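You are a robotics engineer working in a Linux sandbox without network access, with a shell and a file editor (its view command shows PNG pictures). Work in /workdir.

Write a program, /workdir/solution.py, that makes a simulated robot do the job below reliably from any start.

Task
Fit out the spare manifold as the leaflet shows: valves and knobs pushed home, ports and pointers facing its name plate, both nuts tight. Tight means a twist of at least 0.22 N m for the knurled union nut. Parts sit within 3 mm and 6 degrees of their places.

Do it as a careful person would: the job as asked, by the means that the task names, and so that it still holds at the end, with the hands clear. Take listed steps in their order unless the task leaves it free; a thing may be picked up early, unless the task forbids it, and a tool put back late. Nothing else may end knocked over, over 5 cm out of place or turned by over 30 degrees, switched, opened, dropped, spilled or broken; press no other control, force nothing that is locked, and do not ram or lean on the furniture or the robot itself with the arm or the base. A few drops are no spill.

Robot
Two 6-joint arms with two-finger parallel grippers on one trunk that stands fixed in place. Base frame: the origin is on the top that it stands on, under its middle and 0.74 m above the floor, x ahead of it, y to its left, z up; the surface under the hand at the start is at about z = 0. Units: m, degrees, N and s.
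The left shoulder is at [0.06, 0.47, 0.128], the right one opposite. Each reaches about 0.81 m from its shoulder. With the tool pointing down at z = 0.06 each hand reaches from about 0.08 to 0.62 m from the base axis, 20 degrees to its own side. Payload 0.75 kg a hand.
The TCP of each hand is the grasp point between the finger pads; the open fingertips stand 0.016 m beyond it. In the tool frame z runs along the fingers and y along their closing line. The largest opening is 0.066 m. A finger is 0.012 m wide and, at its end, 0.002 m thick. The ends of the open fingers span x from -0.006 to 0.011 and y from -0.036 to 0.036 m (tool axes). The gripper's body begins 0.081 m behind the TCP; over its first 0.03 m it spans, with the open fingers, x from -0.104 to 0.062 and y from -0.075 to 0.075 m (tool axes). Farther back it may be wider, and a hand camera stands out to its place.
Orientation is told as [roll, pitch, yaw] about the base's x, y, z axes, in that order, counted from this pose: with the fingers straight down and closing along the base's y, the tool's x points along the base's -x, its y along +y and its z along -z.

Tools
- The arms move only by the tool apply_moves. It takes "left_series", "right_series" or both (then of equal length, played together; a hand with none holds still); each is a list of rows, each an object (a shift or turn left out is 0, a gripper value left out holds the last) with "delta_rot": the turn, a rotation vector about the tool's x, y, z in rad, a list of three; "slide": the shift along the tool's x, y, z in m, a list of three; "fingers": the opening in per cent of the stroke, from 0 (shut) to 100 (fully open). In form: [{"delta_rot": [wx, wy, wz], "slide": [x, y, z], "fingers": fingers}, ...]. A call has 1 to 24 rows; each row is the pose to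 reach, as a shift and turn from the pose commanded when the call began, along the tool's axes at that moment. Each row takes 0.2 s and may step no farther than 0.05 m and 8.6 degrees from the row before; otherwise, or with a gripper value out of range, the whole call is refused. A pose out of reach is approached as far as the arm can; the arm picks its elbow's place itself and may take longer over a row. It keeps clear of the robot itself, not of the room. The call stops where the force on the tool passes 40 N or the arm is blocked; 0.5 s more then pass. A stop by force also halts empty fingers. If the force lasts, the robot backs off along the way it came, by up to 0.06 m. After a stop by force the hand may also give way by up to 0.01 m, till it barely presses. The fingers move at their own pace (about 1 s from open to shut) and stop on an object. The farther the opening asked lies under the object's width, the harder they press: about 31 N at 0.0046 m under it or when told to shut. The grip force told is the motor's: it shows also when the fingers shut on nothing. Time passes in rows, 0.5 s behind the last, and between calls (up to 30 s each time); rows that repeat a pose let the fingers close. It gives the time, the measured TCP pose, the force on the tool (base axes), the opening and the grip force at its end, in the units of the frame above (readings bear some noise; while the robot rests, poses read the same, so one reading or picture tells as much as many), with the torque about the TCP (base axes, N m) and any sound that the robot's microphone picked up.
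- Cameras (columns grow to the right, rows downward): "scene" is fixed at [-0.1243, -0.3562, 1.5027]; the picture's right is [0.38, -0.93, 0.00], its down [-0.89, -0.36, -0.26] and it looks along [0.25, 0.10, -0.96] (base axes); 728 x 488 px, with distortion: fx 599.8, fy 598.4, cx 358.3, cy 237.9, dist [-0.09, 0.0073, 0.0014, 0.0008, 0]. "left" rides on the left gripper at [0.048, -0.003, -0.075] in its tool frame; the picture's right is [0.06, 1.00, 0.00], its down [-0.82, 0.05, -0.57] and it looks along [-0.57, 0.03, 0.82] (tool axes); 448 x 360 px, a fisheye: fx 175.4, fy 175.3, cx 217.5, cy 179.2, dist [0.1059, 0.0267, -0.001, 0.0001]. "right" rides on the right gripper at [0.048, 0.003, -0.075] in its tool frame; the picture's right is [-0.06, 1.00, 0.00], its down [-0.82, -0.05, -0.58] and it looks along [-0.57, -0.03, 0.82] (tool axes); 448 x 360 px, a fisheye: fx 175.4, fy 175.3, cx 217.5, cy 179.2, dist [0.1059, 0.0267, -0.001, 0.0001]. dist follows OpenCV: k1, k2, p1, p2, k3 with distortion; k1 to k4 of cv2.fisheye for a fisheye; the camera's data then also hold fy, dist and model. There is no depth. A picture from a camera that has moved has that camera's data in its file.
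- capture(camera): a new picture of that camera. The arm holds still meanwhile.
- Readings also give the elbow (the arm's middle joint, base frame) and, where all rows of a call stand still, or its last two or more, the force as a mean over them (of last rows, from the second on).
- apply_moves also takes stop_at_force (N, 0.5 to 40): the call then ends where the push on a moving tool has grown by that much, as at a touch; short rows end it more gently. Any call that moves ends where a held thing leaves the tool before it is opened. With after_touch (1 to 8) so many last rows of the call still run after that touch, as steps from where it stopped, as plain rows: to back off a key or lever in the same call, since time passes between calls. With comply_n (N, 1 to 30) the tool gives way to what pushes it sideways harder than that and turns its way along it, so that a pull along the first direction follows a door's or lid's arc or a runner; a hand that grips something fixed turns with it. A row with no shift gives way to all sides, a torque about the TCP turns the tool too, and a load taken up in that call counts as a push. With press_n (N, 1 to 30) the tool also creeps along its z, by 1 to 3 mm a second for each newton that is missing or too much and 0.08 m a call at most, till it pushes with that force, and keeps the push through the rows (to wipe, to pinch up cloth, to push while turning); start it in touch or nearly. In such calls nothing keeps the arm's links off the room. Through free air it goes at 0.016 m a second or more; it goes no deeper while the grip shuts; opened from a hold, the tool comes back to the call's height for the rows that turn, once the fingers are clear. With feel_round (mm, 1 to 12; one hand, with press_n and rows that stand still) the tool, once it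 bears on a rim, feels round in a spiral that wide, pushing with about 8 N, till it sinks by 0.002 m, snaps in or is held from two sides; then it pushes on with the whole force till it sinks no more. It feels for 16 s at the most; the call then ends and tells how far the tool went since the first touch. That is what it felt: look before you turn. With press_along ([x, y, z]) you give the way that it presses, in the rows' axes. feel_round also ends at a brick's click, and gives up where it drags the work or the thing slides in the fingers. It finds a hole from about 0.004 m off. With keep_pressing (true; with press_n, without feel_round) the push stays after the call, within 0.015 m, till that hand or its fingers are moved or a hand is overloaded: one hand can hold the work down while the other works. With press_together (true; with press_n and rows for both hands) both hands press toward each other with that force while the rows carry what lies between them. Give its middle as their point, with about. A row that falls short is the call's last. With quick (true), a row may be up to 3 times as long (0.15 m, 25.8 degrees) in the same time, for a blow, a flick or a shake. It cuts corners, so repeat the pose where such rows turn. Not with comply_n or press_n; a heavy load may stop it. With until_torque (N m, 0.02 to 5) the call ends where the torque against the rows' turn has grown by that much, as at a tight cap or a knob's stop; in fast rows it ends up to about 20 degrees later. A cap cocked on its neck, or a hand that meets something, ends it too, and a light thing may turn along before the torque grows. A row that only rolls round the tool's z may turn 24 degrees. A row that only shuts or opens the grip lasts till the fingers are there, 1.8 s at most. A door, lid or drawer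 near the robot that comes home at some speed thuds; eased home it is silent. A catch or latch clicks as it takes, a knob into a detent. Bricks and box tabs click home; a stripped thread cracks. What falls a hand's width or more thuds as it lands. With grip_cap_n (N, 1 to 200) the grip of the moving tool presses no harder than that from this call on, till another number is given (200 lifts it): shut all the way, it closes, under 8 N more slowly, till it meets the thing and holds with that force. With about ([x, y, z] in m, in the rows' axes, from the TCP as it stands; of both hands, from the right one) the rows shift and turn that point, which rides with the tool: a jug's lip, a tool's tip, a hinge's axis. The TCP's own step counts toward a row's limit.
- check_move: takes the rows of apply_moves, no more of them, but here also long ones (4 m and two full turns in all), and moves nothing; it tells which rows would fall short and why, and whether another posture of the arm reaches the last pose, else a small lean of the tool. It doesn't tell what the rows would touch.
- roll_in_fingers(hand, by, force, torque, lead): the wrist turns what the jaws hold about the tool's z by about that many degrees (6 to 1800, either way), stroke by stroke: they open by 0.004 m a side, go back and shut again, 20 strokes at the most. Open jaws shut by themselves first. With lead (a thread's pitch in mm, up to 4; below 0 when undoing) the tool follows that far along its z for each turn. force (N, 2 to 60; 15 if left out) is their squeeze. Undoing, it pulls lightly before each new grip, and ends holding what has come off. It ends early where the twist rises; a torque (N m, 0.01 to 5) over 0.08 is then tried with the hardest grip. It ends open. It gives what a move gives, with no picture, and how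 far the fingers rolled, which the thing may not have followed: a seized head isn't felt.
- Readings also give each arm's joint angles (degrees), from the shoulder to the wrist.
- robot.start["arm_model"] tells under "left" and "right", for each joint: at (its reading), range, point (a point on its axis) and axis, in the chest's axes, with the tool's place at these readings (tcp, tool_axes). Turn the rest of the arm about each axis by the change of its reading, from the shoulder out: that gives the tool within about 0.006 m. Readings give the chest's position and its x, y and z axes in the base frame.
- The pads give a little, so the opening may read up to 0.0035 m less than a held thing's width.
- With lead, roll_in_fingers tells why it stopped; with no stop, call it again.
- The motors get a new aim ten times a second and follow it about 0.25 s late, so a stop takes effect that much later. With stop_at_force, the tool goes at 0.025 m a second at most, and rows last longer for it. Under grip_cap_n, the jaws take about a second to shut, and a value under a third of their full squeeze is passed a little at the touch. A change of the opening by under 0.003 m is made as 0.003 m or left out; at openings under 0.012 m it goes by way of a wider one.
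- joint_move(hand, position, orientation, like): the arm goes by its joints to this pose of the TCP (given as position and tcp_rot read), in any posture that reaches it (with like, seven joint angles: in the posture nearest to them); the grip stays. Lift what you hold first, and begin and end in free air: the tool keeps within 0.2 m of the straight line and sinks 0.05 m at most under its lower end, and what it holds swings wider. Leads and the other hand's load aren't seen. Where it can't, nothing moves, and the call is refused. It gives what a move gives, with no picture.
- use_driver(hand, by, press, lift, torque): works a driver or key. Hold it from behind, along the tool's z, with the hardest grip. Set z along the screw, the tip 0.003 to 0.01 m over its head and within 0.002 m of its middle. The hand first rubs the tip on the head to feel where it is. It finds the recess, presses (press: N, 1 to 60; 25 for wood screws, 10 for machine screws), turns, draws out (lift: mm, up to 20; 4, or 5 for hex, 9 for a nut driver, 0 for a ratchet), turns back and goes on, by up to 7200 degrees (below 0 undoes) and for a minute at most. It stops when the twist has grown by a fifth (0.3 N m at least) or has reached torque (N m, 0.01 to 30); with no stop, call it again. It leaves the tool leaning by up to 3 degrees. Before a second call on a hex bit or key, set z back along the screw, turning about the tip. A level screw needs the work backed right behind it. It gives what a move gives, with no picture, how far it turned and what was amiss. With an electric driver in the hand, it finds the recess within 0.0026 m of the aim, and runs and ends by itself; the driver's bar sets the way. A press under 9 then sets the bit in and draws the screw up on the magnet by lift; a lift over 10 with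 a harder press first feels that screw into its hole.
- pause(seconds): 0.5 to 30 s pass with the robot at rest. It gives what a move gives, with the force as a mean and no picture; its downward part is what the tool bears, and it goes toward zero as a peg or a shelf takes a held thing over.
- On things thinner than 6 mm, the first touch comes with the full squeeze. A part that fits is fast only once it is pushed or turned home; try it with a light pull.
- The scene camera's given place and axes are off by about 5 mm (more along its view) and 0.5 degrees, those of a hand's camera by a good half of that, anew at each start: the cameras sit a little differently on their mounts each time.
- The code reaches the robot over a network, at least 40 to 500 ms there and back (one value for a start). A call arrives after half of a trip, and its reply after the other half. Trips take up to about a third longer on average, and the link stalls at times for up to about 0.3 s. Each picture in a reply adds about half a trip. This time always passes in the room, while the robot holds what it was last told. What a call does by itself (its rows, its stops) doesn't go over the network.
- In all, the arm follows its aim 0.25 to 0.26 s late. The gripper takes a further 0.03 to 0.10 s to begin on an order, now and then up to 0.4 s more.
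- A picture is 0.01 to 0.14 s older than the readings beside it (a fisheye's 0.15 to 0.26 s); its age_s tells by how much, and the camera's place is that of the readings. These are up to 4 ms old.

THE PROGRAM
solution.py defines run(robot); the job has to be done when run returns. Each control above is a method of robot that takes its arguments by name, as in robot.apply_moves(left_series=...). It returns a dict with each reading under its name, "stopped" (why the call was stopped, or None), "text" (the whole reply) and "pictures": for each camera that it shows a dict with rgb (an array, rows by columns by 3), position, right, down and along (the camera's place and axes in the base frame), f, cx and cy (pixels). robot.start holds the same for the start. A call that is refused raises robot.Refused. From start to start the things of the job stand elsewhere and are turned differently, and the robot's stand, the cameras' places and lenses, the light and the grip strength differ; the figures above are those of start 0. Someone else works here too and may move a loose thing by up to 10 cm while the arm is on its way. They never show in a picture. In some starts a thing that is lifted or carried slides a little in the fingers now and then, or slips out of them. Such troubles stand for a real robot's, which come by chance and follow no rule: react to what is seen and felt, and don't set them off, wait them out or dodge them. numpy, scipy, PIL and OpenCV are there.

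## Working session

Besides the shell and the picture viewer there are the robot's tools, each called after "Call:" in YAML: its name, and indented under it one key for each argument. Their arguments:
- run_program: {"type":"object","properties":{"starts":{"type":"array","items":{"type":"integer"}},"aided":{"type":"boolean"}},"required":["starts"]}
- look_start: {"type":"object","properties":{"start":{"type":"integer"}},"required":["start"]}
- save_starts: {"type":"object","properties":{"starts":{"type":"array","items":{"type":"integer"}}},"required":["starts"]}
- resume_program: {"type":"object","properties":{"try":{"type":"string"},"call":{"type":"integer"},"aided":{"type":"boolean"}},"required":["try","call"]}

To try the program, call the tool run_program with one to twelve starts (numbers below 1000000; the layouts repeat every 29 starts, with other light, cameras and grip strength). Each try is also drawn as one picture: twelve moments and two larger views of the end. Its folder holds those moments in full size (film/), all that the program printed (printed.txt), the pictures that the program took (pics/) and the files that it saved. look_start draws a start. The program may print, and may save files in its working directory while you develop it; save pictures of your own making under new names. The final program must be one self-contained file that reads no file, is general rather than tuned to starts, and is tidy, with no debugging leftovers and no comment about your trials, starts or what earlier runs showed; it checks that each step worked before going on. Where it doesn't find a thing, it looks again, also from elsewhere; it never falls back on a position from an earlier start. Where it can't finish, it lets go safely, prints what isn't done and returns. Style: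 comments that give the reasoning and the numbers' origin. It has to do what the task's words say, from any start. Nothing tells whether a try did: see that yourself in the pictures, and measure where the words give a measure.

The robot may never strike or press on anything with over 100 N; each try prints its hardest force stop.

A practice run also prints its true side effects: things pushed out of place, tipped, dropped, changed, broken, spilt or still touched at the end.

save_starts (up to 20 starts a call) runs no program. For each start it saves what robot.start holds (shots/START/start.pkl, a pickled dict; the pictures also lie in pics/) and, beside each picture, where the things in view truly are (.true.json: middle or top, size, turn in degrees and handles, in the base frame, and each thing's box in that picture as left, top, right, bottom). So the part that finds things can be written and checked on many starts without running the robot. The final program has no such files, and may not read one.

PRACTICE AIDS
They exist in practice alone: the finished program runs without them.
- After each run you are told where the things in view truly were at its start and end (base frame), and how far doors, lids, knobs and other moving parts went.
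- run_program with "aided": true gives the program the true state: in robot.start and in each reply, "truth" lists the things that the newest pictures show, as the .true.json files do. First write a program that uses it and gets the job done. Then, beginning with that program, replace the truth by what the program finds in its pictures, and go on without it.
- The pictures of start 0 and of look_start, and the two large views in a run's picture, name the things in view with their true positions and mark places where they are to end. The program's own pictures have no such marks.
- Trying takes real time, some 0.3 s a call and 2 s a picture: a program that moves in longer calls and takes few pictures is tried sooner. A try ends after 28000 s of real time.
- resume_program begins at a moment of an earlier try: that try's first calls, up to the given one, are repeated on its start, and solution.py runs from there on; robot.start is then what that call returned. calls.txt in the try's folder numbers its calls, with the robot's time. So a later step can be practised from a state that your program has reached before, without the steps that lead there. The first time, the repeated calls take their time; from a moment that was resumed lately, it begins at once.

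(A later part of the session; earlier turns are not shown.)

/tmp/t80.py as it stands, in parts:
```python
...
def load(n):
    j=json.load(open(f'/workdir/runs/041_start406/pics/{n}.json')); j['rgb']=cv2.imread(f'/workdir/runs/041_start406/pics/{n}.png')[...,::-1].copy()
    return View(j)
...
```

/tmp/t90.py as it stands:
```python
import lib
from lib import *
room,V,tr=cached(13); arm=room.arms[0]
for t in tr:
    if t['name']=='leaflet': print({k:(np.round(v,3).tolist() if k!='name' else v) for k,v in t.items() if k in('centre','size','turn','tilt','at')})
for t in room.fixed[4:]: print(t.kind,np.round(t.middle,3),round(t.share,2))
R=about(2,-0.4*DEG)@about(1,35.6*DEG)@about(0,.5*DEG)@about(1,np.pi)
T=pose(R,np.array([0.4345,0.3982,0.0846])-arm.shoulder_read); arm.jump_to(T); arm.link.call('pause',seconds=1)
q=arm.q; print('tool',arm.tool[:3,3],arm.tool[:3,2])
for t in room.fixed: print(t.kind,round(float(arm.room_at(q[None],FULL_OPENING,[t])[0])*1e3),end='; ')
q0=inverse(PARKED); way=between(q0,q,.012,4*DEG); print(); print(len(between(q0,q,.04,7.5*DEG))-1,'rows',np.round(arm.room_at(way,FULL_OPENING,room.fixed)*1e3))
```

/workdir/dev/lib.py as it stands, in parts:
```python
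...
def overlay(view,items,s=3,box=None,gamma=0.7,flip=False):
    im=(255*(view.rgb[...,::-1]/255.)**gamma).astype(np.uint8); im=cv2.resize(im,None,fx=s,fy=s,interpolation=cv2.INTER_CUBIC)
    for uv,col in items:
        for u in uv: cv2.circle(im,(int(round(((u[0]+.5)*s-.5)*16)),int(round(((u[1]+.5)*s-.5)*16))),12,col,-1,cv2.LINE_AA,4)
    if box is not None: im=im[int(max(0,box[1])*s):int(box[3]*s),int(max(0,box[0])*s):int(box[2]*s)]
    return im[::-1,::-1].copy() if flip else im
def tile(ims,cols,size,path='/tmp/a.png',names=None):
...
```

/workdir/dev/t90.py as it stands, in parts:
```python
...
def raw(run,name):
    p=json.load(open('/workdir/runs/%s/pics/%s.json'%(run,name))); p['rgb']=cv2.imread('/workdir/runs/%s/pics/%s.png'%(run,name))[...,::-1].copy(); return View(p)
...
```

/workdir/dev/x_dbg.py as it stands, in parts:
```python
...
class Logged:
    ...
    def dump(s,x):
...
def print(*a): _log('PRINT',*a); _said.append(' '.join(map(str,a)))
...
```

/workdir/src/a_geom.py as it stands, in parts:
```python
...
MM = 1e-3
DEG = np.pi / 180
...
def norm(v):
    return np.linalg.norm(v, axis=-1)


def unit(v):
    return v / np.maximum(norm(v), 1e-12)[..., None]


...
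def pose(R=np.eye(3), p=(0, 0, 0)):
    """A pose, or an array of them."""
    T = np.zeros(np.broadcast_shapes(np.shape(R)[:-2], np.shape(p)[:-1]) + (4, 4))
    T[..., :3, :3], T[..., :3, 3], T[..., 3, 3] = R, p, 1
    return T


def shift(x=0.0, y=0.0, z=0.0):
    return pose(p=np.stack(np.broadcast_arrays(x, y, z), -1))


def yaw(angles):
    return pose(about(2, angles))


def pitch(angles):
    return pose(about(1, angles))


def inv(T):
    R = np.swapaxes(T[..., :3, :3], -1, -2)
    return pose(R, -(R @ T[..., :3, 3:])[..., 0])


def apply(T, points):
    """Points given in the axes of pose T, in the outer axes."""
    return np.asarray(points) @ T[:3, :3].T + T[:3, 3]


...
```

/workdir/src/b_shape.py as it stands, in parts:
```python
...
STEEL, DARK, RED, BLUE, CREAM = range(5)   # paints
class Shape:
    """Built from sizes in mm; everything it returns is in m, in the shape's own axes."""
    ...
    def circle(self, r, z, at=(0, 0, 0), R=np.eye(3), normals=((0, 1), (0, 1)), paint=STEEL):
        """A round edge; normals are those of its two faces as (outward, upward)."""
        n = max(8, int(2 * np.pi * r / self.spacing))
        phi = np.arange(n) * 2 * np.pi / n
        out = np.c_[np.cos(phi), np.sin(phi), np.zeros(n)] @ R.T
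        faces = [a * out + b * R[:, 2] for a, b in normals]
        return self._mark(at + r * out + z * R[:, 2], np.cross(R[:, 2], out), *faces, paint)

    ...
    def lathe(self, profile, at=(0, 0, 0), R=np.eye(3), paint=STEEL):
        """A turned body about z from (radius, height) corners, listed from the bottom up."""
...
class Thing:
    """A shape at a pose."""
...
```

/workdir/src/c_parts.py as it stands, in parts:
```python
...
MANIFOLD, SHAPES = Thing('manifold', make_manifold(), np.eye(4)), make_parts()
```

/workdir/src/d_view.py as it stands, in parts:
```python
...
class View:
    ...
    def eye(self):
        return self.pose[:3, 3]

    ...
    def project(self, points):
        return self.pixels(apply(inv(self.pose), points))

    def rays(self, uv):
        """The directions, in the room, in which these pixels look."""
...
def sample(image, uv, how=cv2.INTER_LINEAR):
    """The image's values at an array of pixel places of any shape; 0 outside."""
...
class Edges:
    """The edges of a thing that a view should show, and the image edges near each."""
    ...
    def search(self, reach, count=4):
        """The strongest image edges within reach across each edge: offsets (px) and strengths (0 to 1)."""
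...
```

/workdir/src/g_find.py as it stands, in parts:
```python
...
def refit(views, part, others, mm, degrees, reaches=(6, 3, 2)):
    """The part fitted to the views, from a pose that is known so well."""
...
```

Call:
run_program:
  starts: [421,422,423,424,425,426]

```text
start 421: the program ran to its end; ended at 1109 s after 581 calls; force stops 0; side effects: none; picture: runs/047_start421/film.png
truly, at the start (base frame, m): centring ring middle [0.165, -0.094, 0.006], turned 167.0 degrees; hose nipple middle [0.496, 0.25, 0.01], turned -95.0 degrees; centring ring middle [0.379, 0.009, 0.006], turned 165.0 degrees; blanking plug middle [0.105, 0.234, 0.02], turned -88.0 degrees; manifold y valve middle [0.359, -0.088, 0.016], turned -3.0 degrees; cream stem knob middle [0.16, 0.086, 0.012], turned -52.0 degrees; manifold y valve middle [0.426, -0.143, 0.015], turned 138.0 degrees; cream stem knob middle [0.552, 0.229, 0.012], turned 99.0 degrees; manifold y valve middle [0.043, -0.329, 0.015], turned -100.0 degrees; cream stem knob middle [0.584, 0.292, 0.012], turned 87.0 degrees; manifold y valve middle [0.415, -0.463, 0.015], turned 32.0 degrees; cream stem knob middle [0.23, 0.092, 0.018], turned 115.0 degrees; knurled union nut middle [0.453, 0.172, 0.013], turned -92.0 degrees; knurled union nut middle [0.258, 0.202, 0.017], turned -53.0 degrees; fittings board middle [0.335, 0.27, 0.015], turned -90.0 degrees; new cartridge middle [0.275, 0.4, 0.028], turned -90.0 degrees
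truly, at the end (base frame, m): hose nipple middle [0.28, 0.142, 0.114], turned -167.0 degrees; blanking plug middle [0.28, -0.182, 0.114], turned 165.0 degrees; manifold y valve middle [0.359, -0.088, 0.016], turned -3.0 degrees; cream stem knob middle [0.16, 0.086, 0.012], turned -52.0 degrees; manifold y valve middle [0.426, -0.143, 0.015], turned 138.0 degrees; cream stem knob middle [0.552, 0.229, 0.012], turned 99.0 degrees; manifold y valve middle [0.043, -0.329, 0.015], turned -100.0 degrees; cream stem knob middle [0.584, 0.292, 0.012], turned 87.0 degrees; manifold y valve middle [0.415, -0.463, 0.015], turned 32.0 degrees; cream stem knob middle [0.23, 0.092, 0.018], turned 115.0 degrees; knurled union nut middle [0.28, 0.142, 0.092], turned -161.0 degrees; knurled union nut middle [0.28, -0.182, 0.092], turned -62.0 degrees; black thumb nut middle [0.285, 0.506, 0.124], turned -90.0 degrees; red clamp bar middle [0.285, 0.55, 0.109], turned -90.0 degrees; black thumb nut middle [0.285, 0.594, 0.124], turned -90.0 degrees; clear trap hood middle [0.285, 0.55, 0.068], turned -90.0 degrees
stand 90 True [ 0.162 -0.012  0.019] 0.0
stand 180 True [-0.132 -0.27   0.013] -1.0
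stand: a nut was not where it had been seen
stand 90 False [0.174 0.193 0.013] 1.0
  inspect [-0.  0.  1.] [ 0.   -0.01  1.  ]
moved nut 473.9 1.0 -> 1.0 [0.    0.162 0.099]
  inspect [-0.  0.  1.] [ 0.   -0.01 -1.  ]
moved nut 668.0 1.0 -> 0.0 [-0.097 -0.266  0.02 ]
  inspect [-0.81  0.59  0.  ] [ 0.78 -0.63 -0.  ]
right union nut: the nut did not go down into its place
  inspect [0. 0. 1.] [-0.  0. -1.]
moved nut 907.0 1.0 -> 0.0 [-0.157 -0.222  0.02 ]
  inspect [-0.66  0.75  0.  ] [-0.65  0.76 -0.  ]
moved nut 954.4 0.0 -> 1.0 [ 0.    -0.162  0.099]
[]

start 422: the program ran to its end; ended at 1308 s after 604 calls; force stops 0; side effects: none; picture: runs/047_start422/film.png
truly, at the start (base frame, m): centring ring middle [0.48, 0.04, 0.006], turned -114.0 degrees; hose nipple middle [0.476, 0.368, 0.02], turned -130.0 degrees; centring ring middle [0.393, 0.362, 0.006], turned 85.0 degrees; blanking plug middle [0.158, 0.197, 0.02], turned -105.0 degrees; manifold y valve middle [0.087, -0.286, 0.015], turned 161.0 degrees; cream stem knob middle [0.183, 0.033, 0.012], turned 105.0 degrees; manifold y valve middle [0.417, -0.144, 0.015], turned -4.0 degrees; cream stem knob middle [0.489, 0.143, 0.012], turned -48.0 degrees; manifold y valve middle [0.312, -0.473, 0.015], turned 105.0 degrees; cream stem knob middle [0.598, 0.253, 0.012], turned 24.0 degrees; manifold y valve middle [0.199, -0.125, 0.015], turned -65.0 degrees; cream stem knob middle [0.44, -0.047, 0.013], turned 119.0 degrees; knurled union nut middle [0.403, 0.151, 0.013], turned 132.0 degrees; knurled union nut middle [0.362, -0.011, 0.013], turned 146.0 degrees; fittings board middle [0.335, 0.27, 0.015], turned -90.0 degrees; new cartridge middle [0.275, 0.4, 0.028],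 turned -90.0 degrees
truly, at the end (base frame, m): hose nipple middle [0.28, 0.142, 0.114], turned -75.0 degrees; blanking plug middle [0.28, -0.182, 0.114], turned -32.0 degrees; manifold y valve middle [0.087, -0.286, 0.015], turned 161.0 degrees; cream stem knob middle [0.183, 0.033, 0.012], turned 105.0 degrees; manifold y valve middle [0.417, -0.144, 0.015], turned -4.0 degrees; cream stem knob middle [0.489, 0.143, 0.012], turned -48.0 degrees; manifold y valve middle [0.312, -0.473, 0.015], turned 105.0 degrees; cream stem knob middle [0.598, 0.253, 0.012], turned 24.0 degrees; manifold y valve middle [0.199, -0.125, 0.015], turned -65.0 degrees; cream stem knob middle [0.44, -0.047, 0.013], turned 119.0 degrees; knurled union nut middle [0.28, 0.142, 0.092], turned 66.0 degrees; knurled union nut middle [0.28, -0.182, 0.092], turned -162.0 degrees; black thumb nut middle [0.285, 0.506, 0.124], turned -90.0 degrees; red clamp bar middle [0.285, 0.55, 0.109], turned -90.0 degrees; black thumb nut middle [0.285, 0.594, 0.124], turned -90.0 degrees; clear trap hood middle [0.285, 0.55, 0.068], turned -90.0 degrees
stand 90 True [-0.166 -0.043  0.019] 0.0
stand 180 True [-0.094  0.136  0.013] -1.0
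stand 90 True [-0.181  0.243  0.02 ] 0.0
  inspect [0. 0. 1.] [ 0. -0. -1.]
moved nut 497.2 1.0 -> 0.0 [0.177 0.41  0.021]
  inspect [0.19 0.98 0.  ] [-0.2  -0.98  0.01]
left union nut: the nut did not go down into its place
  inspect [ 1.    0.08 -0.  ] [-0.98 -0.2   0.02]
moved nut 865.5 -0.0 -> 1.0 [0.    0.162 0.099]
  inspect [0. 0. 1.] [ 0.01  0.01 -1.  ]
moved nut 1084.1 1.0 -> 0.0 [-0.154  0.233  0.023]
  inspect [-0.91 -0.41  0.  ] [-0.94 -0.35  0.01]
moved nut 1129.9 0.0 -> 1.0 [ 0.    -0.162  0.099]
[]

start 423: the program ran to its end; ended at 1323 s after 593 calls; force stops 0; side effects: none; picture: runs/047_start423/film.png
truly, at the start (base frame, m): centring ring middle [0.446, -0.075, 0.006], turned -15.0 degrees; hose nipple middle [0.161, 0.076, 0.02], turned 40.0 degrees; centring ring middle [0.184, -0.095, 0.006], turned 122.0 degrees; blanking plug middle [0.155, 0.177, 0.02], turned -50.0 degrees; manifold y valve middle [0.359, -0.124, 0.016], turned -8.0 degrees; cream stem knob middle [0.361, 0.059, 0.013], turned -2.0 degrees; manifold y valve middle [0.422, -0.211, 0.015], turned 118.0 degrees; cream stem knob middle [0.406, 0.098, 0.012], turned 172.0 degrees; manifold y valve middle [0.276, -0.292, 0.016], turned 104.0 degrees; cream stem knob middle [0.374, 0.332, 0.012], turned 80.0 degrees; manifold y valve middle [0.426, -0.342, 0.02], turned -14.0 degrees; cream stem knob middle [0.482, 0.065, 0.012], turned -105.0 degrees; knurled union nut middle [0.117, -0.064, 0.013], turned -66.0 degrees; knurled union nut middle [0.148, 0.295, 0.013], turned 149.0 degrees; fittings board middle [0.335, 0.22, 0.015], turned -90.0 degrees; new cartridge middle [0.275, 0.35, 0.028], turned -90.0 degrees
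truly, at the end (base frame, m): hose nipple middle [0.28, 0.092, 0.114], turned 39.0 degrees; blanking plug middle [0.28, -0.232, 0.114], turned -81.0 degrees; manifold y valve middle [0.359, -0.124, 0.016], turned -8.0 degrees; cream stem knob middle [0.173, 0.345, 0.012], turned -78.0 degrees; manifold y valve middle [0.422, -0.211, 0.015], turned 118.0 degrees; cream stem knob middle [0.406, 0.098, 0.012], turned 172.0 degrees; manifold y valve middle [0.276, -0.292, 0.016], turned 104.0 degrees; cream stem knob middle [0.374, 0.332, 0.012], turned 80.0 degrees; manifold y valve middle [0.426, -0.342, 0.02], turned -14.0 degrees; cream stem knob middle [0.482, 0.065, 0.012], turned -105.0 degrees; knurled union nut middle [0.28, -0.232, 0.092], turned 45.0 degrees; knurled union nut middle [0.28, 0.092, 0.092], turned -176.0 degrees; black thumb nut middle [0.285, 0.456, 0.124], turned -90.0 degrees; black thumb nut middle [0.285, 0.544, 0.124], turned -90.0 degrees; red clamp bar middle [0.285, 0.5, 0.109], turned -90.0 degrees; clear trap hood middle [0.285, 0.5, 0.068], turned -90.0 degrees
stand 90 True [-0.187  0.36   0.02 ] 0.0
stand 180 True [-0.166  0.362  0.013] -1.0
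stand 90 True [-0.189 -0.214  0.02 ] 0.0
  inspect [-0.  0.  1.] [ 0.   -0.01 -1.  ]
moved nut 567.5 1.0 -> 0.0 [0.151 0.086 0.02 ]
  inspect [ 0.04 -1.    0.  ] [-0.04  1.   -0.  ]
left union nut: the nut did not go down into its place
  inspect [0. 0. 1.] [ 0. -0. -1.]
moved nut 862.5 1.0 -> 0.0 [-0.143  0.27   0.02 ]
  inspect [0.98 0.21 0.  ] [0.98 0.22 0.01]
moved nut 918.5 0.0 -> 1.0 [0.    0.162 0.099]
  inspect [-0.46 -0.89  0.  ] [0.47 0.88 0.  ]
moved nut 1144.8 0.0 -> 1.0 [-0.    -0.162  0.099]
[]

start 424: the program ran to its end; ended at 1031 s after 581 calls; force stops 0; side effects: none; picture: runs/047_start424/film.png
truly, at the start (base frame, m): centring ring middle [0.387, 0.035, 0.006], turned 176.0 degrees; hose nipple middle [0.348, 0.343, 0.023], turned 79.0 degrees; centring ring middle [0.091, 0.307, 0.006], turned -94.0 degrees; blanking plug middle [0.465, -0.015, 0.02], turned 29.0 degrees; manifold y valve middle [0.152, -0.326, 0.018], turned -137.0 degrees; cream stem knob middle [0.447, 0.07, 0.012], turned -96.0 degrees; manifold y valve middle [0.458, -0.443, 0.015], turned -113.0 degrees; cream stem knob middle [0.154, 0.017, 0.012], turned -18.0 degrees; manifold y valve middle [0.378, -0.05, 0.015], turned 144.0 degrees; cream stem knob middle [0.383, 0.094, 0.013], turned -87.0 degrees; manifold y valve middle [0.388, -0.175, 0.015], turned 15.0 degrees; cream stem knob middle [0.545, 0.167, 0.013], turned 3.0 degrees; knurled union nut middle [0.593, 0.27, 0.013], turned 120.0 degrees; knurled union nut middle [0.164, 0.126, 0.013], turned 164.0 degrees; fittings board middle [0.335, 0.27, 0.015], turned -90.0 degrees; valve board middle [0.283, -0.328, 0.011], turned -88.0 degrees
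truly, at the end (base frame, m): hose nipple middle [0.28, 0.142, 0.114], turned -56.0 degrees; blanking plug middle [0.28, -0.183, 0.114], turned 27.0 degrees; manifold y valve middle [0.152, -0.326, 0.018], turned -137.0 degrees; cream stem knob middle [0.447, 0.07, 0.012], turned -96.0 degrees; manifold y valve middle [0.458, -0.443, 0.015], turned -113.0 degrees; cream stem knob middle [0.154, 0.017, 0.012], turned -18.0 degrees; manifold y valve middle [0.378, -0.05, 0.015], turned 144.0 degrees; cream stem knob middle [0.383, 0.094, 0.013], turned -87.0 degrees; manifold y valve middle [0.388, -0.175, 0.015], turned 15.0 degrees; cream stem knob middle [0.545, 0.167, 0.013], turned 3.0 degrees; knurled union nut middle [0.28, 0.142, 0.092], turned 64.0 degrees; knurled union nut middle [0.28, -0.182, 0.092], turned 37.0 degrees; black thumb nut middle [0.285, 0.506, 0.124], turned -90.0 degrees; red clamp bar middle [0.285, 0.55, 0.109], turned -90.0 degrees; black thumb nut middle [0.285, 0.594, 0.124], turned -90.0 degrees; clear trap hood middle [0.285, 0.55, 0.068], turned -90.0 degrees
stand 90 True [0.145 0.151 0.02 ] 0.0
stand 180 True [-0.143  0.234  0.013] -1.0
stand 90 True [-0.148 -0.039  0.02 ] 0.0
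  inspect [0. 0. 1.] [-0. -0. -1.]
moved nut 430.6 1.0 -> 0.0 [0.171 0.415 0.021]
  inspect [0.06 1.   0.  ] [-0.06 -1.   -0.  ]
left union nut: the nut did not go down into its place
  inspect [0. 0. 1.] [-0.01  0.   -1.  ]
moved nut 653.9 1.0 -> 0.0 [-0.154  0.233  0.02 ]
  inspect [-0.91 -0.41  0.  ] [-0.91 -0.41  0.01]
moved nut 695.0 0.0 -> 1.0 [0.    0.162 0.099]
  inspect [-0.45 -0.89 -0.  ] [ 0.46  0.89 -0.01]
moved nut 871.1 -0.0 -> 1.0 [ 0.    -0.162  0.098]
[]

start 425: the program ran to its end; ended at 814 s after 430 calls; force stops 0; side effects: none; picture: runs/047_start425/film.png
truly, at the start (base frame, m): centring ring middle [0.024, 0.121, 0.006], turned -171.0 degrees; hose nipple middle [0.366, -0.055, 0.02], turned -180.0 degrees; centring ring middle [0.27, 0.209, 0.012], turned -69.0 degrees; blanking plug middle [0.465, 0.044, 0.02], turned -172.0 degrees; manifold y valve middle [0.361, -0.579, 0.015], turned -114.0 degrees; cream stem knob middle [0.204, 0.198, 0.018], turned 166.0 degrees; manifold y valve middle [0.214, -0.333, 0.018], turned 174.0 degrees; cream stem knob middle [0.399, -0.14, 0.012], turned -95.0 degrees; manifold y valve middle [0.099, -0.253, 0.015], turned 45.0 degrees; cream stem knob middle [0.1, 0.018, 0.012], turned -110.0 degrees; manifold y valve middle [0.383, -0.413, 0.021], turned 95.0 degrees; cream stem knob middle [0.462, -0.092, 0.012], turned -174.0 degrees; knurled union nut middle [0.446, 0.337, 0.013], turned -98.0 degrees; knurled union nut middle [0.405, 0.024, 0.013], turned -31.0 degrees; fittings board middle [0.321, 0.173, 0.015], turned -89.0 degrees; new cartridge middle [0.275, 0.3, 0.028], turned -90.0 degrees
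truly, at the end (base frame, m): hose nipple middle [0.28, 0.043, 0.114], turned -173.0 degrees; blanking plug middle [0.279, -0.282, 0.114], turned -174.0 degrees; manifold y valve middle [0.361, -0.579, 0.015], turned -114.0 degrees; cream stem knob middle [0.204, 0.198, 0.018], turned 166.0 degrees; manifold y valve middle [0.214, -0.333, 0.018], turned 174.0 degrees; cream stem knob middle [0.399, -0.14, 0.012], turned -95.0 degrees; manifold y valve middle [0.099, -0.253, 0.015], turned 45.0 degrees; cream stem knob middle [0.1, 0.018, 0.012], turned -110.0 degrees; manifold y valve middle [0.383, -0.413, 0.021], turned 95.0 degrees; cream stem knob middle [0.462, -0.092, 0.012], turned -174.0 degrees; knurled union nut middle [0.28, 0.042, 0.092], turned 32.0 degrees; knurled union nut middle [0.28, -0.282, 0.092], turned 140.0 degrees; black thumb nut middle [0.285, 0.494, 0.124], turned -90.0 degrees; black thumb nut middle [0.285, 0.406, 0.124], turned -90.0 degrees; red clamp bar middle [0.285, 0.45, 0.109], turned -90.0 degrees; clear trap hood middle [0.285, 0.45, 0.068], turned -90.0 degrees
stand 90 True [-0.105 -0.029  0.02 ] 0.0
stand 180 True [-0.086  0.159  0.02 ] 0.0
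stand 90 True [0.171 0.415 0.02 ] 0.0
  inspect [-0.06 -1.   -0.  ] [ 0.06  1.   -0.  ]
moved nut 469.2 -0.0 -> 1.0 [-0.     0.162  0.099]
  inspect [ 0.55 -0.83 -0.  ] [-0.53  0.85 -0.  ]
moved nut 661.1 -0.0 -> 1.0 [-0.    -0.162  0.099]
[]

start 426: the program crashed; ended at 197 s after 89 calls; force stops 0; side effects: none; picture: runs/047_start426/film.png
truly, at the start (base frame, m): centring ring middle [0.073, 0.139, 0.006], turned 19.0 degrees; hose nipple middle [0.545, 0.102, 0.02], turned 89.0 degrees; centring ring middle [0.23, 0.197, 0.006], turned 134.0 degrees; blanking plug middle [0.196, -0.103, 0.02], turned -39.0 degrees; manifold y valve middle [0.213, -0.193, 0.018], turned 160.0 degrees; cream stem knob middle [0.433, -0.062, 0.012], turned 27.0 degrees; manifold y valve middle [0.04, -0.221, 0.015], turned 136.0 degrees; cream stem knob middle [0.383, 0.274, 0.012], turned 7.0 degrees; manifold y valve middle [0.343, -0.324, 0.017], turned 62.0 degrees; cream stem knob middle [0.352, -0.023, 0.012], turned 66.0 degrees; manifold y valve middle [0.434, -0.196, 0.015], turned -15.0 degrees; cream stem knob middle [0.442, 0.014, 0.013], turned 62.0 degrees; knurled union nut middle [0.086, -0.078, 0.013], turned 75.0 degrees; knurled union nut middle [0.115, 0.061, 0.013], turned -64.0 degrees; black thumb nut middle [0.285, 0.444, 0.124], turned -90.0 degrees; red clamp bar middle [0.285, 0.4, 0.109], turned -90.0 degrees
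truly, at the end (base frame, m): centring ring middle [0.073, 0.139, 0.006], turned 19.0 degrees; hose nipple middle [0.545, 0.102, 0.02], turned 89.0 degrees; centring ring middle [0.23, 0.197, 0.006], turned 134.0 degrees; blanking plug middle [0.196, -0.103, 0.02], turned -39.0 degrees; manifold y valve middle [0.213, -0.193, 0.018], turned 160.0 degrees; cream stem knob middle [0.433, -0.062, 0.012], turned 27.0 degrees; manifold y valve middle [0.04, -0.221, 0.015], turned 136.0 degrees; cream stem knob middle [0.383, 0.274, 0.012], turned 7.0 degrees; manifold y valve middle [0.343, -0.324, 0.017], turned 62.0 degrees; cream stem knob middle [0.352, -0.023, 0.012], turned 66.0 degrees; manifold y valve middle [0.434, -0.196, 0.015], turned -15.0 degrees; cream stem knob middle [0.442, 0.014, 0.013], turned 62.0 degrees; knurled union nut middle [0.086, -0.078, 0.013], turned 75.0 degrees; knurled union nut middle [0.115, 0.061, 0.013], turned -64.0 degrees; black thumb nut middle [0.285, 0.444, 0.124], turned -90.0 degrees; red clamp bar middle [0.285, 0.4, 0.109], turned -90.0 degrees
stand: a nut was not where it had been seen
stand 90 False [-0.195  0.092  0.013] 1.0
Traceback (most recent call last):
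  File "solution.py", line 2377, in run
    print('stand', tilt, attempt(room, 'stand', stand), np.round(part.middle, 3), round(part.pose[2, 2], 2))
                         ~~~~~~~^^^^^^^^^^^^^^^^^^^^^^
  File "solution.py", line 2327, in attempt
    step(room, *arguments)
    ~~~~^^^^^^^^^^^^^^^^^^
  File "solution.py", line 2376, in stand
    move(room, part, lambda holds, things: direct_plan(room, holds, free_places(room, 'nut', things, [(resting('nut', tilt, 0), 0)]), things))
    ~~~~^^^^^^^^^^^^^^^^^^^^^^^^^^^^^^^^^^^^^^^^^^^^^^^^^^^^^^^^^^^^^^^^^^^^^^^^^^^^^^^^^^^^^^^^^^^^^^^^^^^^^^^^^^^^^^^^^^^^^^^^^^^^^^^^^^^^^^
  File "solution.py", line 2095, in move
    views = inspect(room, part)
  File "solution.py", line 1813, in inspect
    return inspect(room, part, views)
  File "solution.py", line 1815, in inspect
    lose(room, part)
    ~~~~^^^^^^^^^^^^
  File "solution.py", line 1791, in lose
    room.forget(part)
    ~~~~~~~~~~~^^^^^^
  File "solution.py", line 1078, in forget
    self.parts.remove(part)
    ~~~~~~~~~~~~~~~~~^^^^^^
ValueError: list.remove(x): x not in list
```

```bash
cd /workdir; cat > /tmp/v.py <<'E'
import glob,os,cv2,numpy as np
def pics(run,t0,n):
    calls=[l.split() for l in open('runs/%s/calls.txt'%run) if l[0].isdigit()]
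    caps=[c for c in calls if c[-1]=='capture']
    fs=sorted([f for f in glob.glob('runs/%s/pics/*.png'%run) if not os.path.basename(f).startswith('000')],key=lambda f:int(os.path.basename(f).split('_')[0]))
    assert len(fs)==len(caps),(len(fs),len(caps))
    return [f for f,c in zip(fs,caps) if float(c[1])>t0][:n]
rows=[]
for run,t in (('047_start421',668),('047_start422',497.2),('047_start423',567.5),('047_start424',430.6)):
    rows.append(np.hstack([cv2.putText(cv2.resize(cv2.imread(f)[30:210,128:308],(300,300),interpolation=cv2.INTER_CUBIC),run[-3:]+' '+os.path.basename(f)[:-4],(3,14),0,.5,(0,0,255),1) for f in pics(run,t,5)]))
cv2.imwrite('/tmp/a.png',np.vstack(rows))
E
python /tmp/v.py; sed -n 1,30p src/f_room.py; sed -n 112,139p src/f_room.py; grep -n "look_at\|viewpoint" src/*.py
```

```text
# ---------------------------------------------------------------------------------------------
# The room: what stands where, ways through it, and places to look from.
# ---------------------------------------------------------------------------------------------

class Trouble(Exception):
    """A step did not work out; the job goes on from what can then be seen."""


# Where a hand may go first, and come from last, on its way: outward from the shoulder, to its left, and up.
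# The low ones bring a load out from under the side ports of the fitted valves.
DETOURS = [(0, 0, 0.04), (-0.01, 0, 0.08), (-0.03, 0, 0.13), (-0.07, 0, 0.18), (-0.13, 0, 0.22), (0.08, 0, 0.15), (-0.1, 0, 0.08),
           *((out, side * way, up) for out, side, up in ((-0.06, 0.13, 0.17), (0.03, 0.13, 0.17), (0, 0.08, 0.03), (-0.06, 0.06, 0.02))
             for way in (-1, 1))]


def raised(q, detour):
    """The joint angles with the hand so displaced, as far as their ranges allow."""
    return np.clip(inverse(shift(*about(2, q[0]) @ detour) @ forward(q)), LOWEST, HIGHEST)


def as_load(part):
    return None if part is None else np.c_[part.skin, np.full(len(part.skin), MM)]


# Directions for the tool to look in: every 45 degrees about its z, at slants up to 54 degrees.
OUTLOOKS = np.array([yaw(towards) @ pitch(np.pi - slant * DEG) @ yaw(spin)
                     for slant in (0, 18, 36, 54) for towards in np.arange(12 if slant else 1) * 30 * DEG
                     for spin in np.arange(8) * 45 * DEG])
SIGHT = unit(np.array([-0.2, 0, 1]))           # in tool axes, a line from the camera that passes clear of the fingertips

                if not hidden(screens, eyes[i], point[None] - 0.02 * sights[i], 4 * MM)[0]:
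                    return q[i], cost[i]
        return None, np.inf

    def look(self, arm):
        """A picture from the hand; where the manifold shows in it, that corrects the arm's calibration."""
        view = arm.look()
        view.arms.append(self.other(arm).body(with_hand=True))
        others = self.parts + ([arm.load.at(arm.tool @ arm.load.pose)] if arm.load else [])
        if len(Edges(view, MANIFOLD, others, gap=7.0).points) < 30:
            return view
        # Till it is calibrated, the camera may be off by 6 degrees, or 20 px.
        tries = sweep([view], MANIFOLD, view.pose, spread_of(8, 3.5))[:3] if len(arm.sightings) < 4 else [MANIFOLD]
        seen = best_of(fit([view], guess, known_to(20, 6), (6, 3, 2), others) for guess in tries)
        if seen.share > 0.45:
            arm.calibrate(view, seen)
            arm.local = inv(fit([view], MANIFOLD, known_to(0.8, 0.25, inv(view.pose)), (3, 2), others).pose)
            view.pose = arm.local @ view.pose
        return view

    def look_at(self, point, distance, arms=None, unlike=(), slant=0.0):
        """A picture of the point from whichever of the arms has the best sight of it; None if none has any."""
        options = [(arm, *self.viewpoint(arm, point, distance, unlike, slant)) for arm in arms or self.arms]
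        arm, q, _ = min(options, key=lambda option: option[2] + 0.7 * (option[0] is not self.working))
        if q is None:
            return None
        self.travel(arm, q, FULL_OPENING, rest=1)
        return self.look(arm)
src/f_room.py:94:    def viewpoint(self, arm, point, distance, unlike=(), slant=0.0):
src/f_room.py:132:    def look_at(self, point, distance, arms=None, unlike=(), slant=0.0):
src/f_room.py:134:        options = [(arm, *self.viewpoint(arm, point, distance, unlike, slant)) for arm in arms or self.arms]
src/h_survey.py:43:        view = room.look_at(np.array([0, arm.side * y, 0.09]), 0.22, [arm], views, slant * DEG)
src/h_survey.py:57:                views.append(room.look_at(point, distance, [arm], slant=slant))
src/h_survey.py:98:        view = room.look_at(point, distance, unlike=views, slant=slant * DEG)
src/j_hand.py:28:    view = room.look_at(part.middle, 0.17, unlike=unlike, slant=25 * DEG)
src/k_job.py:76:        view = room.look_at(part.middle, 0.15, unlike=views, slant=50 * DEG)
```

View /tmp/a.png

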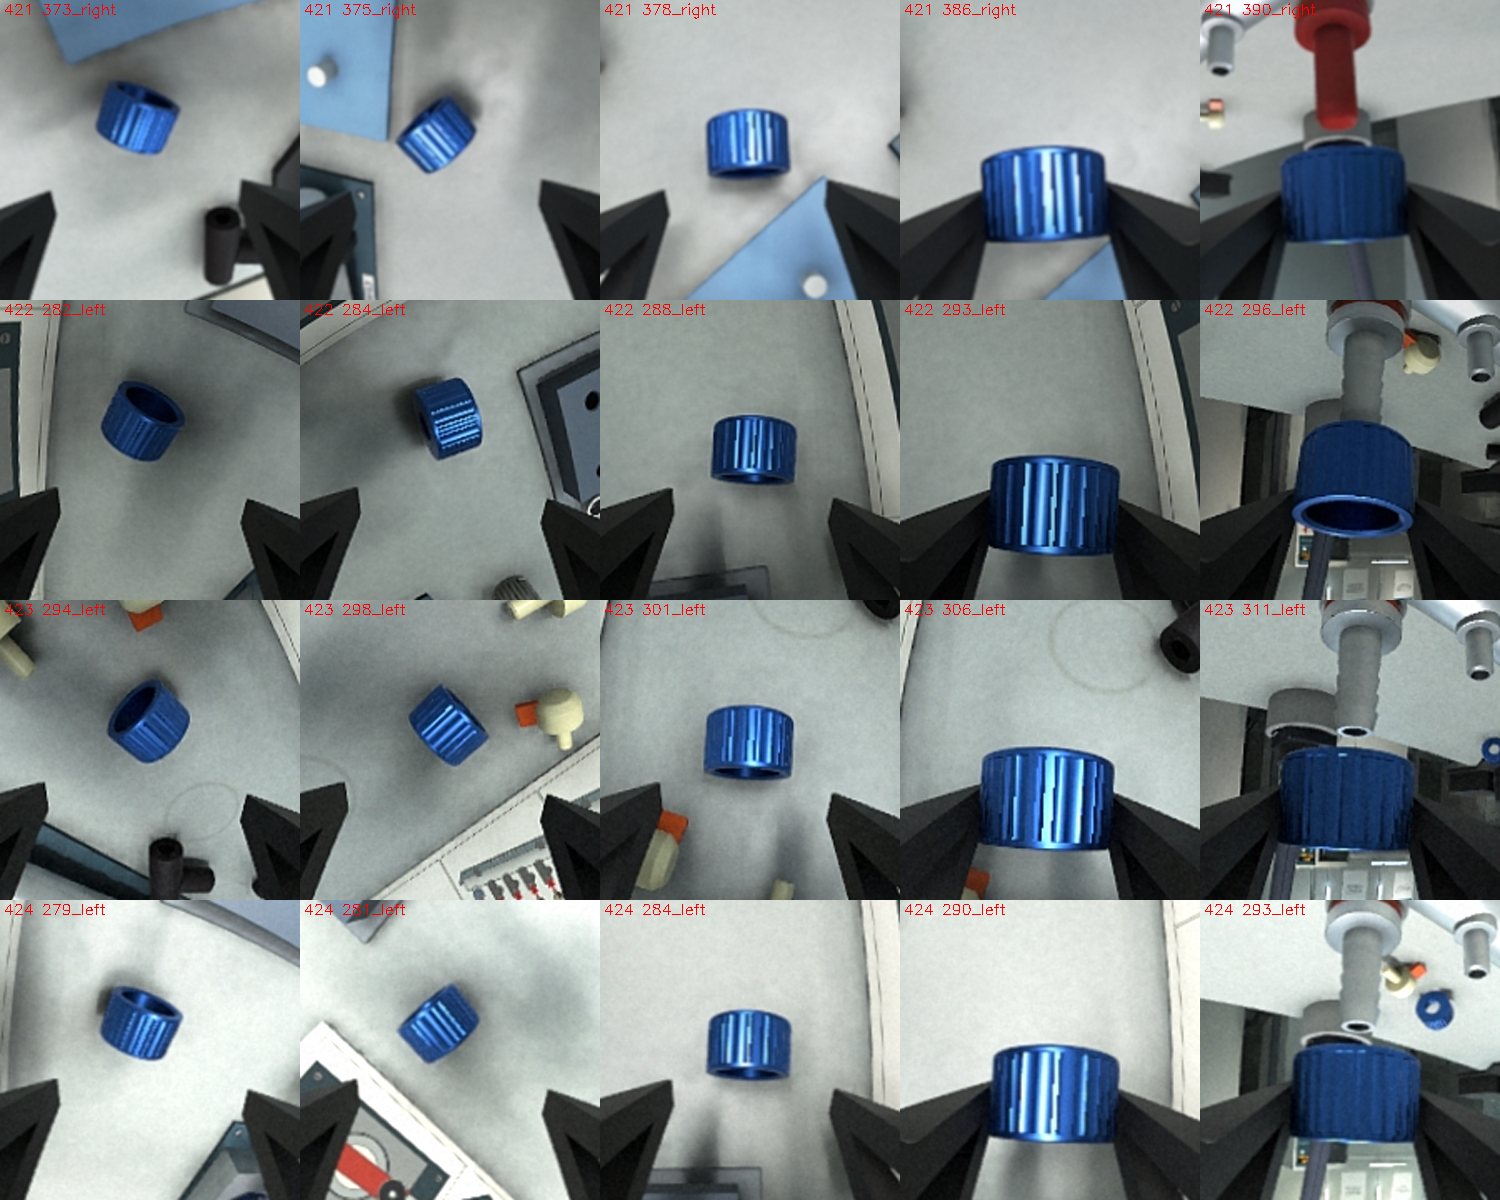

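```bash
cd /workdir; export OMP_NUM_THREADS=1; cat > dev/t93.py <<'E'
"""collects close views of nuts in any rest: cache/nuts2.pkl"""
from t90 import *
out=[]
for d in sorted(glob.glob('/workdir/runs/%s_start*'%sys.argv[1])):
    run=os.path.basename(d)
    for f in sorted(glob.glob(d+'/pics/*.json'),key=lambda f:int(os.path.basename(f).split('_')[0])):
        name=os.path.basename(f)[:-5]
        if 'scene' in name or 'true' in name: continue
        p=json.load(open(f))
        if not .11<p['position'][2]<.21: continue
        im=cv2.imread(f[:-5]+'.png')[20:150,140:300].astype(int)
        m=((im[...,0]>1.8*im[...,2]+8)).astype(np.uint8); m=cv2.morphologyEx(m,cv2.MORPH_CLOSE,np.ones((7,7)))
        k,lab,st,c=cv2.connectedComponentsWithStats(m)
        for i in range(1,k):
            x,y,w,h,a=st[i]
            if a<500 or y+h>=129 or x==0 or y==0 or x+w>=160: continue
            v=raw(run,name); uv=np.array([x+w/2+140,y+h/2+20]); r=v.rays(uv[None])[0]; dist=(0.017-v.eye[2])/r[2]
            if not .85<max(w,h)/175.*dist/.04<1.45 or dist>.21: continue
            mid=v.eye+r*dist; fits=[]
            for R in [np.eye(4),pitch(np.pi)]+[yaw(a*DEG)@pitch(np.pi/2) for a in range(0,360,20)]:
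                fits.append(refit([v],Thing('nut',SHAPES['nut'],shift(*mid)@R@shift(z=-.0125)),[],(8,8,12),(4,4,8),(8,6,3,2)))
            b=max(fits,key=lambda q:q.quality); out.append((run,name,uv,b.pose))
pickle.dump(out,open('/workdir/cache/nuts_%s.pkl'%sys.argv[1],'wb'))
ims=[]
for r,n,uv,T in out:
    v=raw(r,n); e=Edges(v,Thing('nut',SHAPES['nut'],T),gap=4); ims.append(overlay(v,[(e.uv,(0,255,255))],3,(uv[0]-30,uv[1]-30,uv[0]+30,uv[1]+30)))
tile(ims,12,(140,140),names=[str(i) for i,o in enumerate(out)])
E
cd dev; time python t93.py 047
```

```text
real	0m19.005s
user	0m17.952s
sys	0m0.535s
```

View /tmp/a.png

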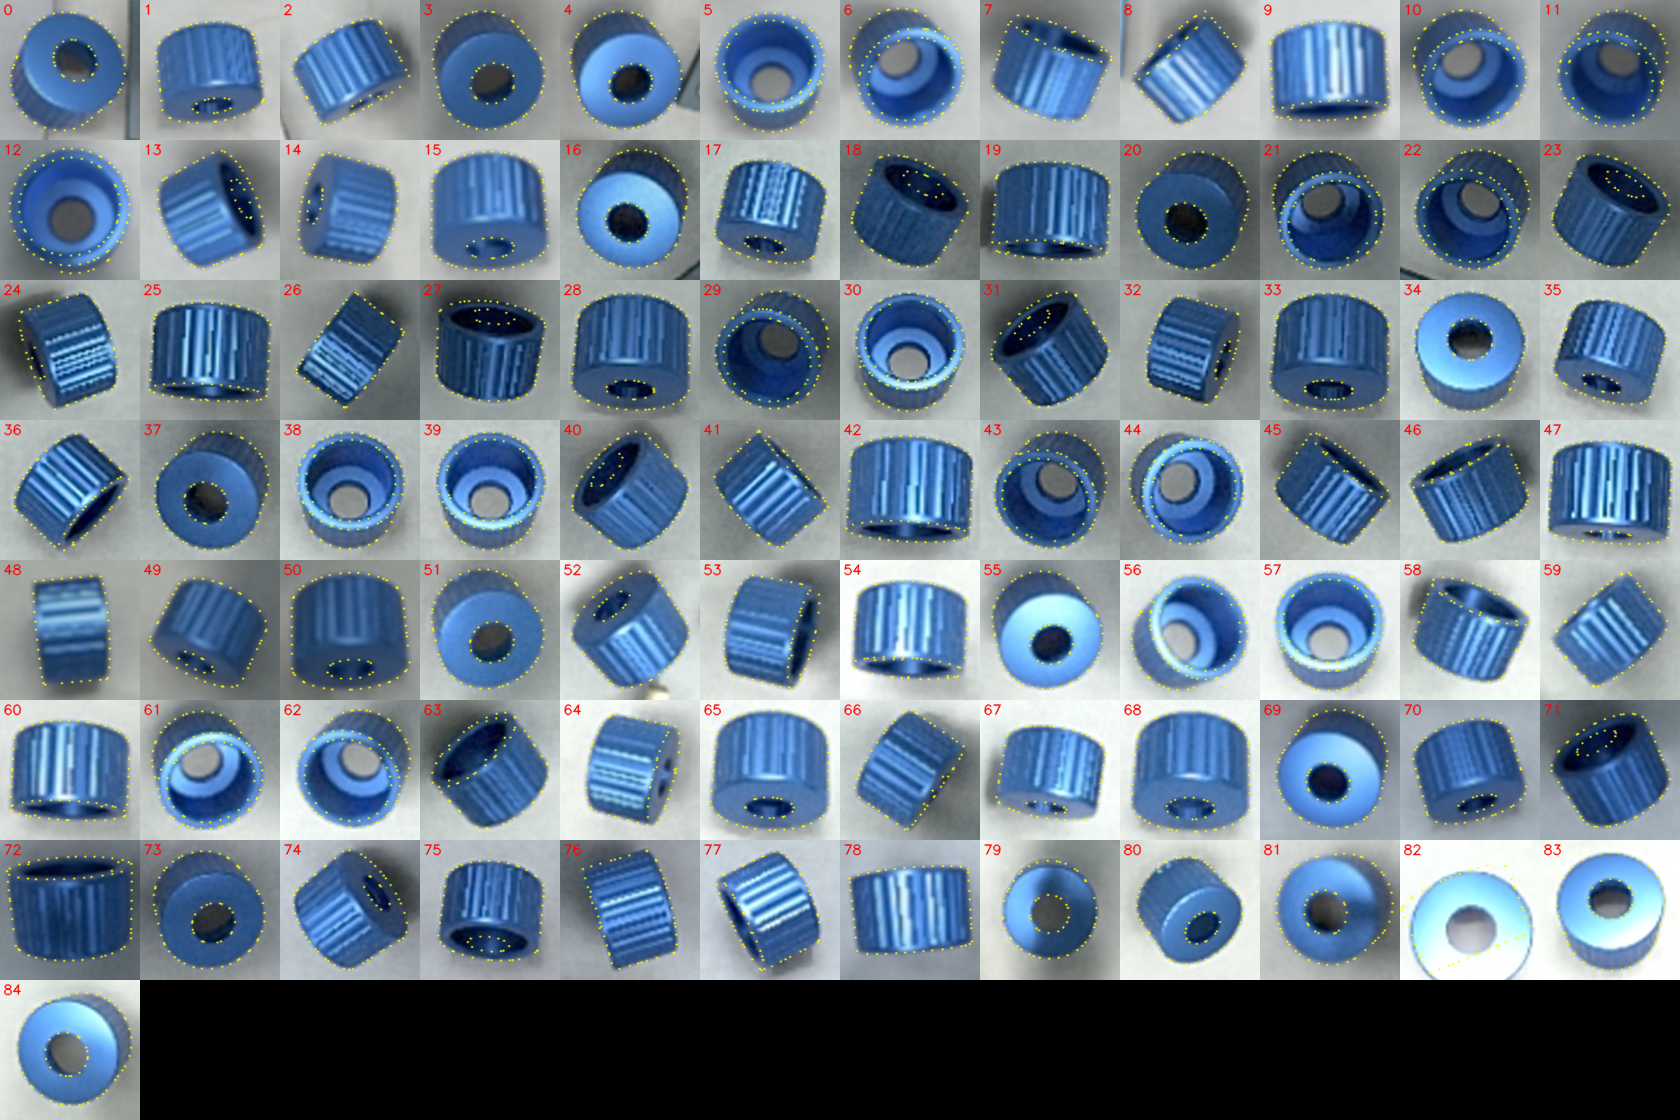

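```bash
cd /workdir; export OMP_NUM_THREADS=1; cat > dev/t94.py <<'E'
import lib
from t90 import *
D=pickle.load(open('/workdir/cache/nuts_047.pkl','rb'))
O=[5,6,7,8,9,10,11,12,13,18,19,21,22,23,25,27,29,30,31,36,38,39,40,42,43,44,45,46,53,54,56,57,58,60,61,62,63,71,72,75,77]
C=[0,1,2,3,4,14,15,16,17,20,24,28,32,33,34,35,37,47,49,50,51,52,55,64,65,67,68,69,70,73,74,79,80,83,84]
cases=[(i,D[i][0],D[i][1],D[i][3],i in O) for i in sorted(O+C)]
inverted={65,67,68,69,70,71,72,73,74}
cases+=[(100+i,r,n,P[i in inverted],i in inverted) for i,(r,n,uv,P,s) in enumerate(pickle.load(open('/workdir/cache/nuts.pkl','rb'))) if i not in (75,76,77,40)]
def make(r,ch):
    return Shape(0.7).lathe([(19.3,0),(20,.7)]*ch+[(20,0)]*(1-ch)+[(20, 24.3), (19.3, 25)], paint=BLUE).circle(8.2, 25, paint=BLUE).circle(r, 0, normals=((0, -1),) * 2, paint=BLUE)
def hole_edge(views,nut,others):
    found=[np.zeros(5)]
    for view in views:
        e=Edges(view,nut,others); offsets,strength=e.search(1.5)
        found.append(strength.max(1,initial=0)[norm(e.points[:,:2])<18*MM])
    return np.concatenate(found).mean()
def darkness(v,nut):
    """log ratio of the annulus 10..15 to the rim 18.3 on the visible end"""
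    z=25*(apply(inv(nut.pose),v.eye)[2]>.0125); phi=np.arange(36)*10*DEG
    f=lambda r:np.log(sample(v.rgb[...,2].astype(np.float32),v.project(apply(nut.pose,np.c_[r*np.cos(phi),r*np.sin(phi),z+0*phi]*MM)))+6)
    return np.median(f(14.5)-f(18.2)), np.median(f(5.5)-f(11))
for r,ch in ((16.8,0),(16.8,1)):
    lib.SHAPES['nut']=S=make(r,ch); res=[]
    for i,run,name,T,is_open in cases:
        v=raw(run,name); sees_open=apply(inv(T),v.eye)[2]<.0125
        if sees_open!=is_open: T=T@shift(z=.025)@pitch(np.pi)
        a,b=(refit([v],Thing('nut',S,X),[],(4,4,4),(4,4,8)) for X in (T,T@shift(z=.025)@pitch(np.pi)))
        face=abs(unit(v.eye-a.middle)@a.pose[:3,2])
        res.append((i,is_open,face,(a.quality-b.quality)/max(a.quality,b.quality),hole_edge([v],a,[]),hole_edge([v],b,[]),*darkness(v,a)))
    R=np.array(res,float); print(r,ch)
    for lo,hi in ((0,.3),(.3,.45),(.45,.6),(.6,1)):
        for o in (0,1):
            m=(R[:,2]>=lo)&(R[:,2]<hi)&(R[:,1]==o)
            if m.any(): print(' face',lo,hi,'open' if o else 'crown',m.sum(),'quality',np.sort(R[m,3])[:4],'hole',np.sort(R[m,4]-R[m,5])[:4],'dark',np.sort((R[m,6]-R[m,7])*(-1 if o else 1))[:4])
E
cd dev; time python t94.py
```

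```text
16.8 0
 face 0 0.3 crown 5 quality [0.   0.03 0.03 0.04] hole [-0.23 -0.02 -0.    0.01] dark [0.25 0.37 0.44 0.56]
 face 0 0.3 open 14 quality [0.04 0.05 0.05 0.05] hole [0.29 0.3  0.31 0.4 ] dark [0.09 0.11 0.12 0.16]
 face 0.3 0.45 crown 8 quality [0.08 0.2  0.21 0.21] hole [-0.13 -0.01  0.01  0.12] dark [0.22 0.32 0.41 0.42]
 face 0.3 0.45 open 9 quality [-0.1  -0.05 -0.05 -0.04] hole [0.22 0.25 0.26 0.33] dark [0.36 0.54 0.57 0.61]
 face 0.45 0.6 crown 7 quality [0.24 0.27 0.28 0.29] hole [0.08 0.13 0.18 0.26] dark [0.3  0.34 0.55 0.57]
 face 0.45 0.6 open 1 quality [-0.06] hole [0.45] dark [0.72]
 face 0.6 1 crown 89 quality [0.12 0.15 0.16 0.16] hole [0.12 0.18 0.24 0.32] dark [0.64 0.72 0.73 0.85]
 face 0.6 1 open 26 quality [0.04 0.1  0.11 0.14] hole [0.47 0.51 0.52 0.53] dark [-0.27  0.27  0.34  0.35]
16.8 1
 face 0 0.3 crown 5 quality [-0.03 -0.01 -0.01 -0.  ] hole [-0.25 -0.09 -0.05 -0.03] dark [0.24 0.34 0.43 0.57]
 face 0 0.3 open 13 quality [0.1  0.11 0.12 0.12] hole [0.25 0.32 0.42 0.48] dark [0.06 0.06 0.11 0.13]
 face 0.3 0.45 crown 8 quality [0.02 0.08 0.12 0.13] hole [-0.14  0.    0.07  0.12] dark [0.23 0.3  0.39 0.42]
 face 0.3 0.45 open 6 quality [0.09 0.11 0.12 0.12] hole [0.38 0.43 0.45 0.53] dark [0.25 0.46 0.64 0.71]
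 face 0.45 0.6 crown 7 quality [0.17 0.17 0.18 0.2 ] hole [0.03 0.13 0.22 0.23] dark [0.29 0.32 0.56 0.58]
 face 0.45 0.6 open 5 quality [0.08 0.09 0.1  0.1 ] hole [0.31 0.34 0.44 0.47] dark [0.45 0.64 0.64 0.74]
 face 0.6 1 crown 89 quality [0.05 0.06 0.07 0.08] hole [-0.02 -0.02 -0.    0.01] dark [0.64 0.73 0.73 0.84]
 face 0.6 1 open 26 quality [0.05 0.1  0.11 0.13] hole [0.48 0.49 0.51 0.53] dark [-0.26  0.27  0.32  0.32]
real	0m9.663s
user	0m9.413s
sys	0m0.232s
```

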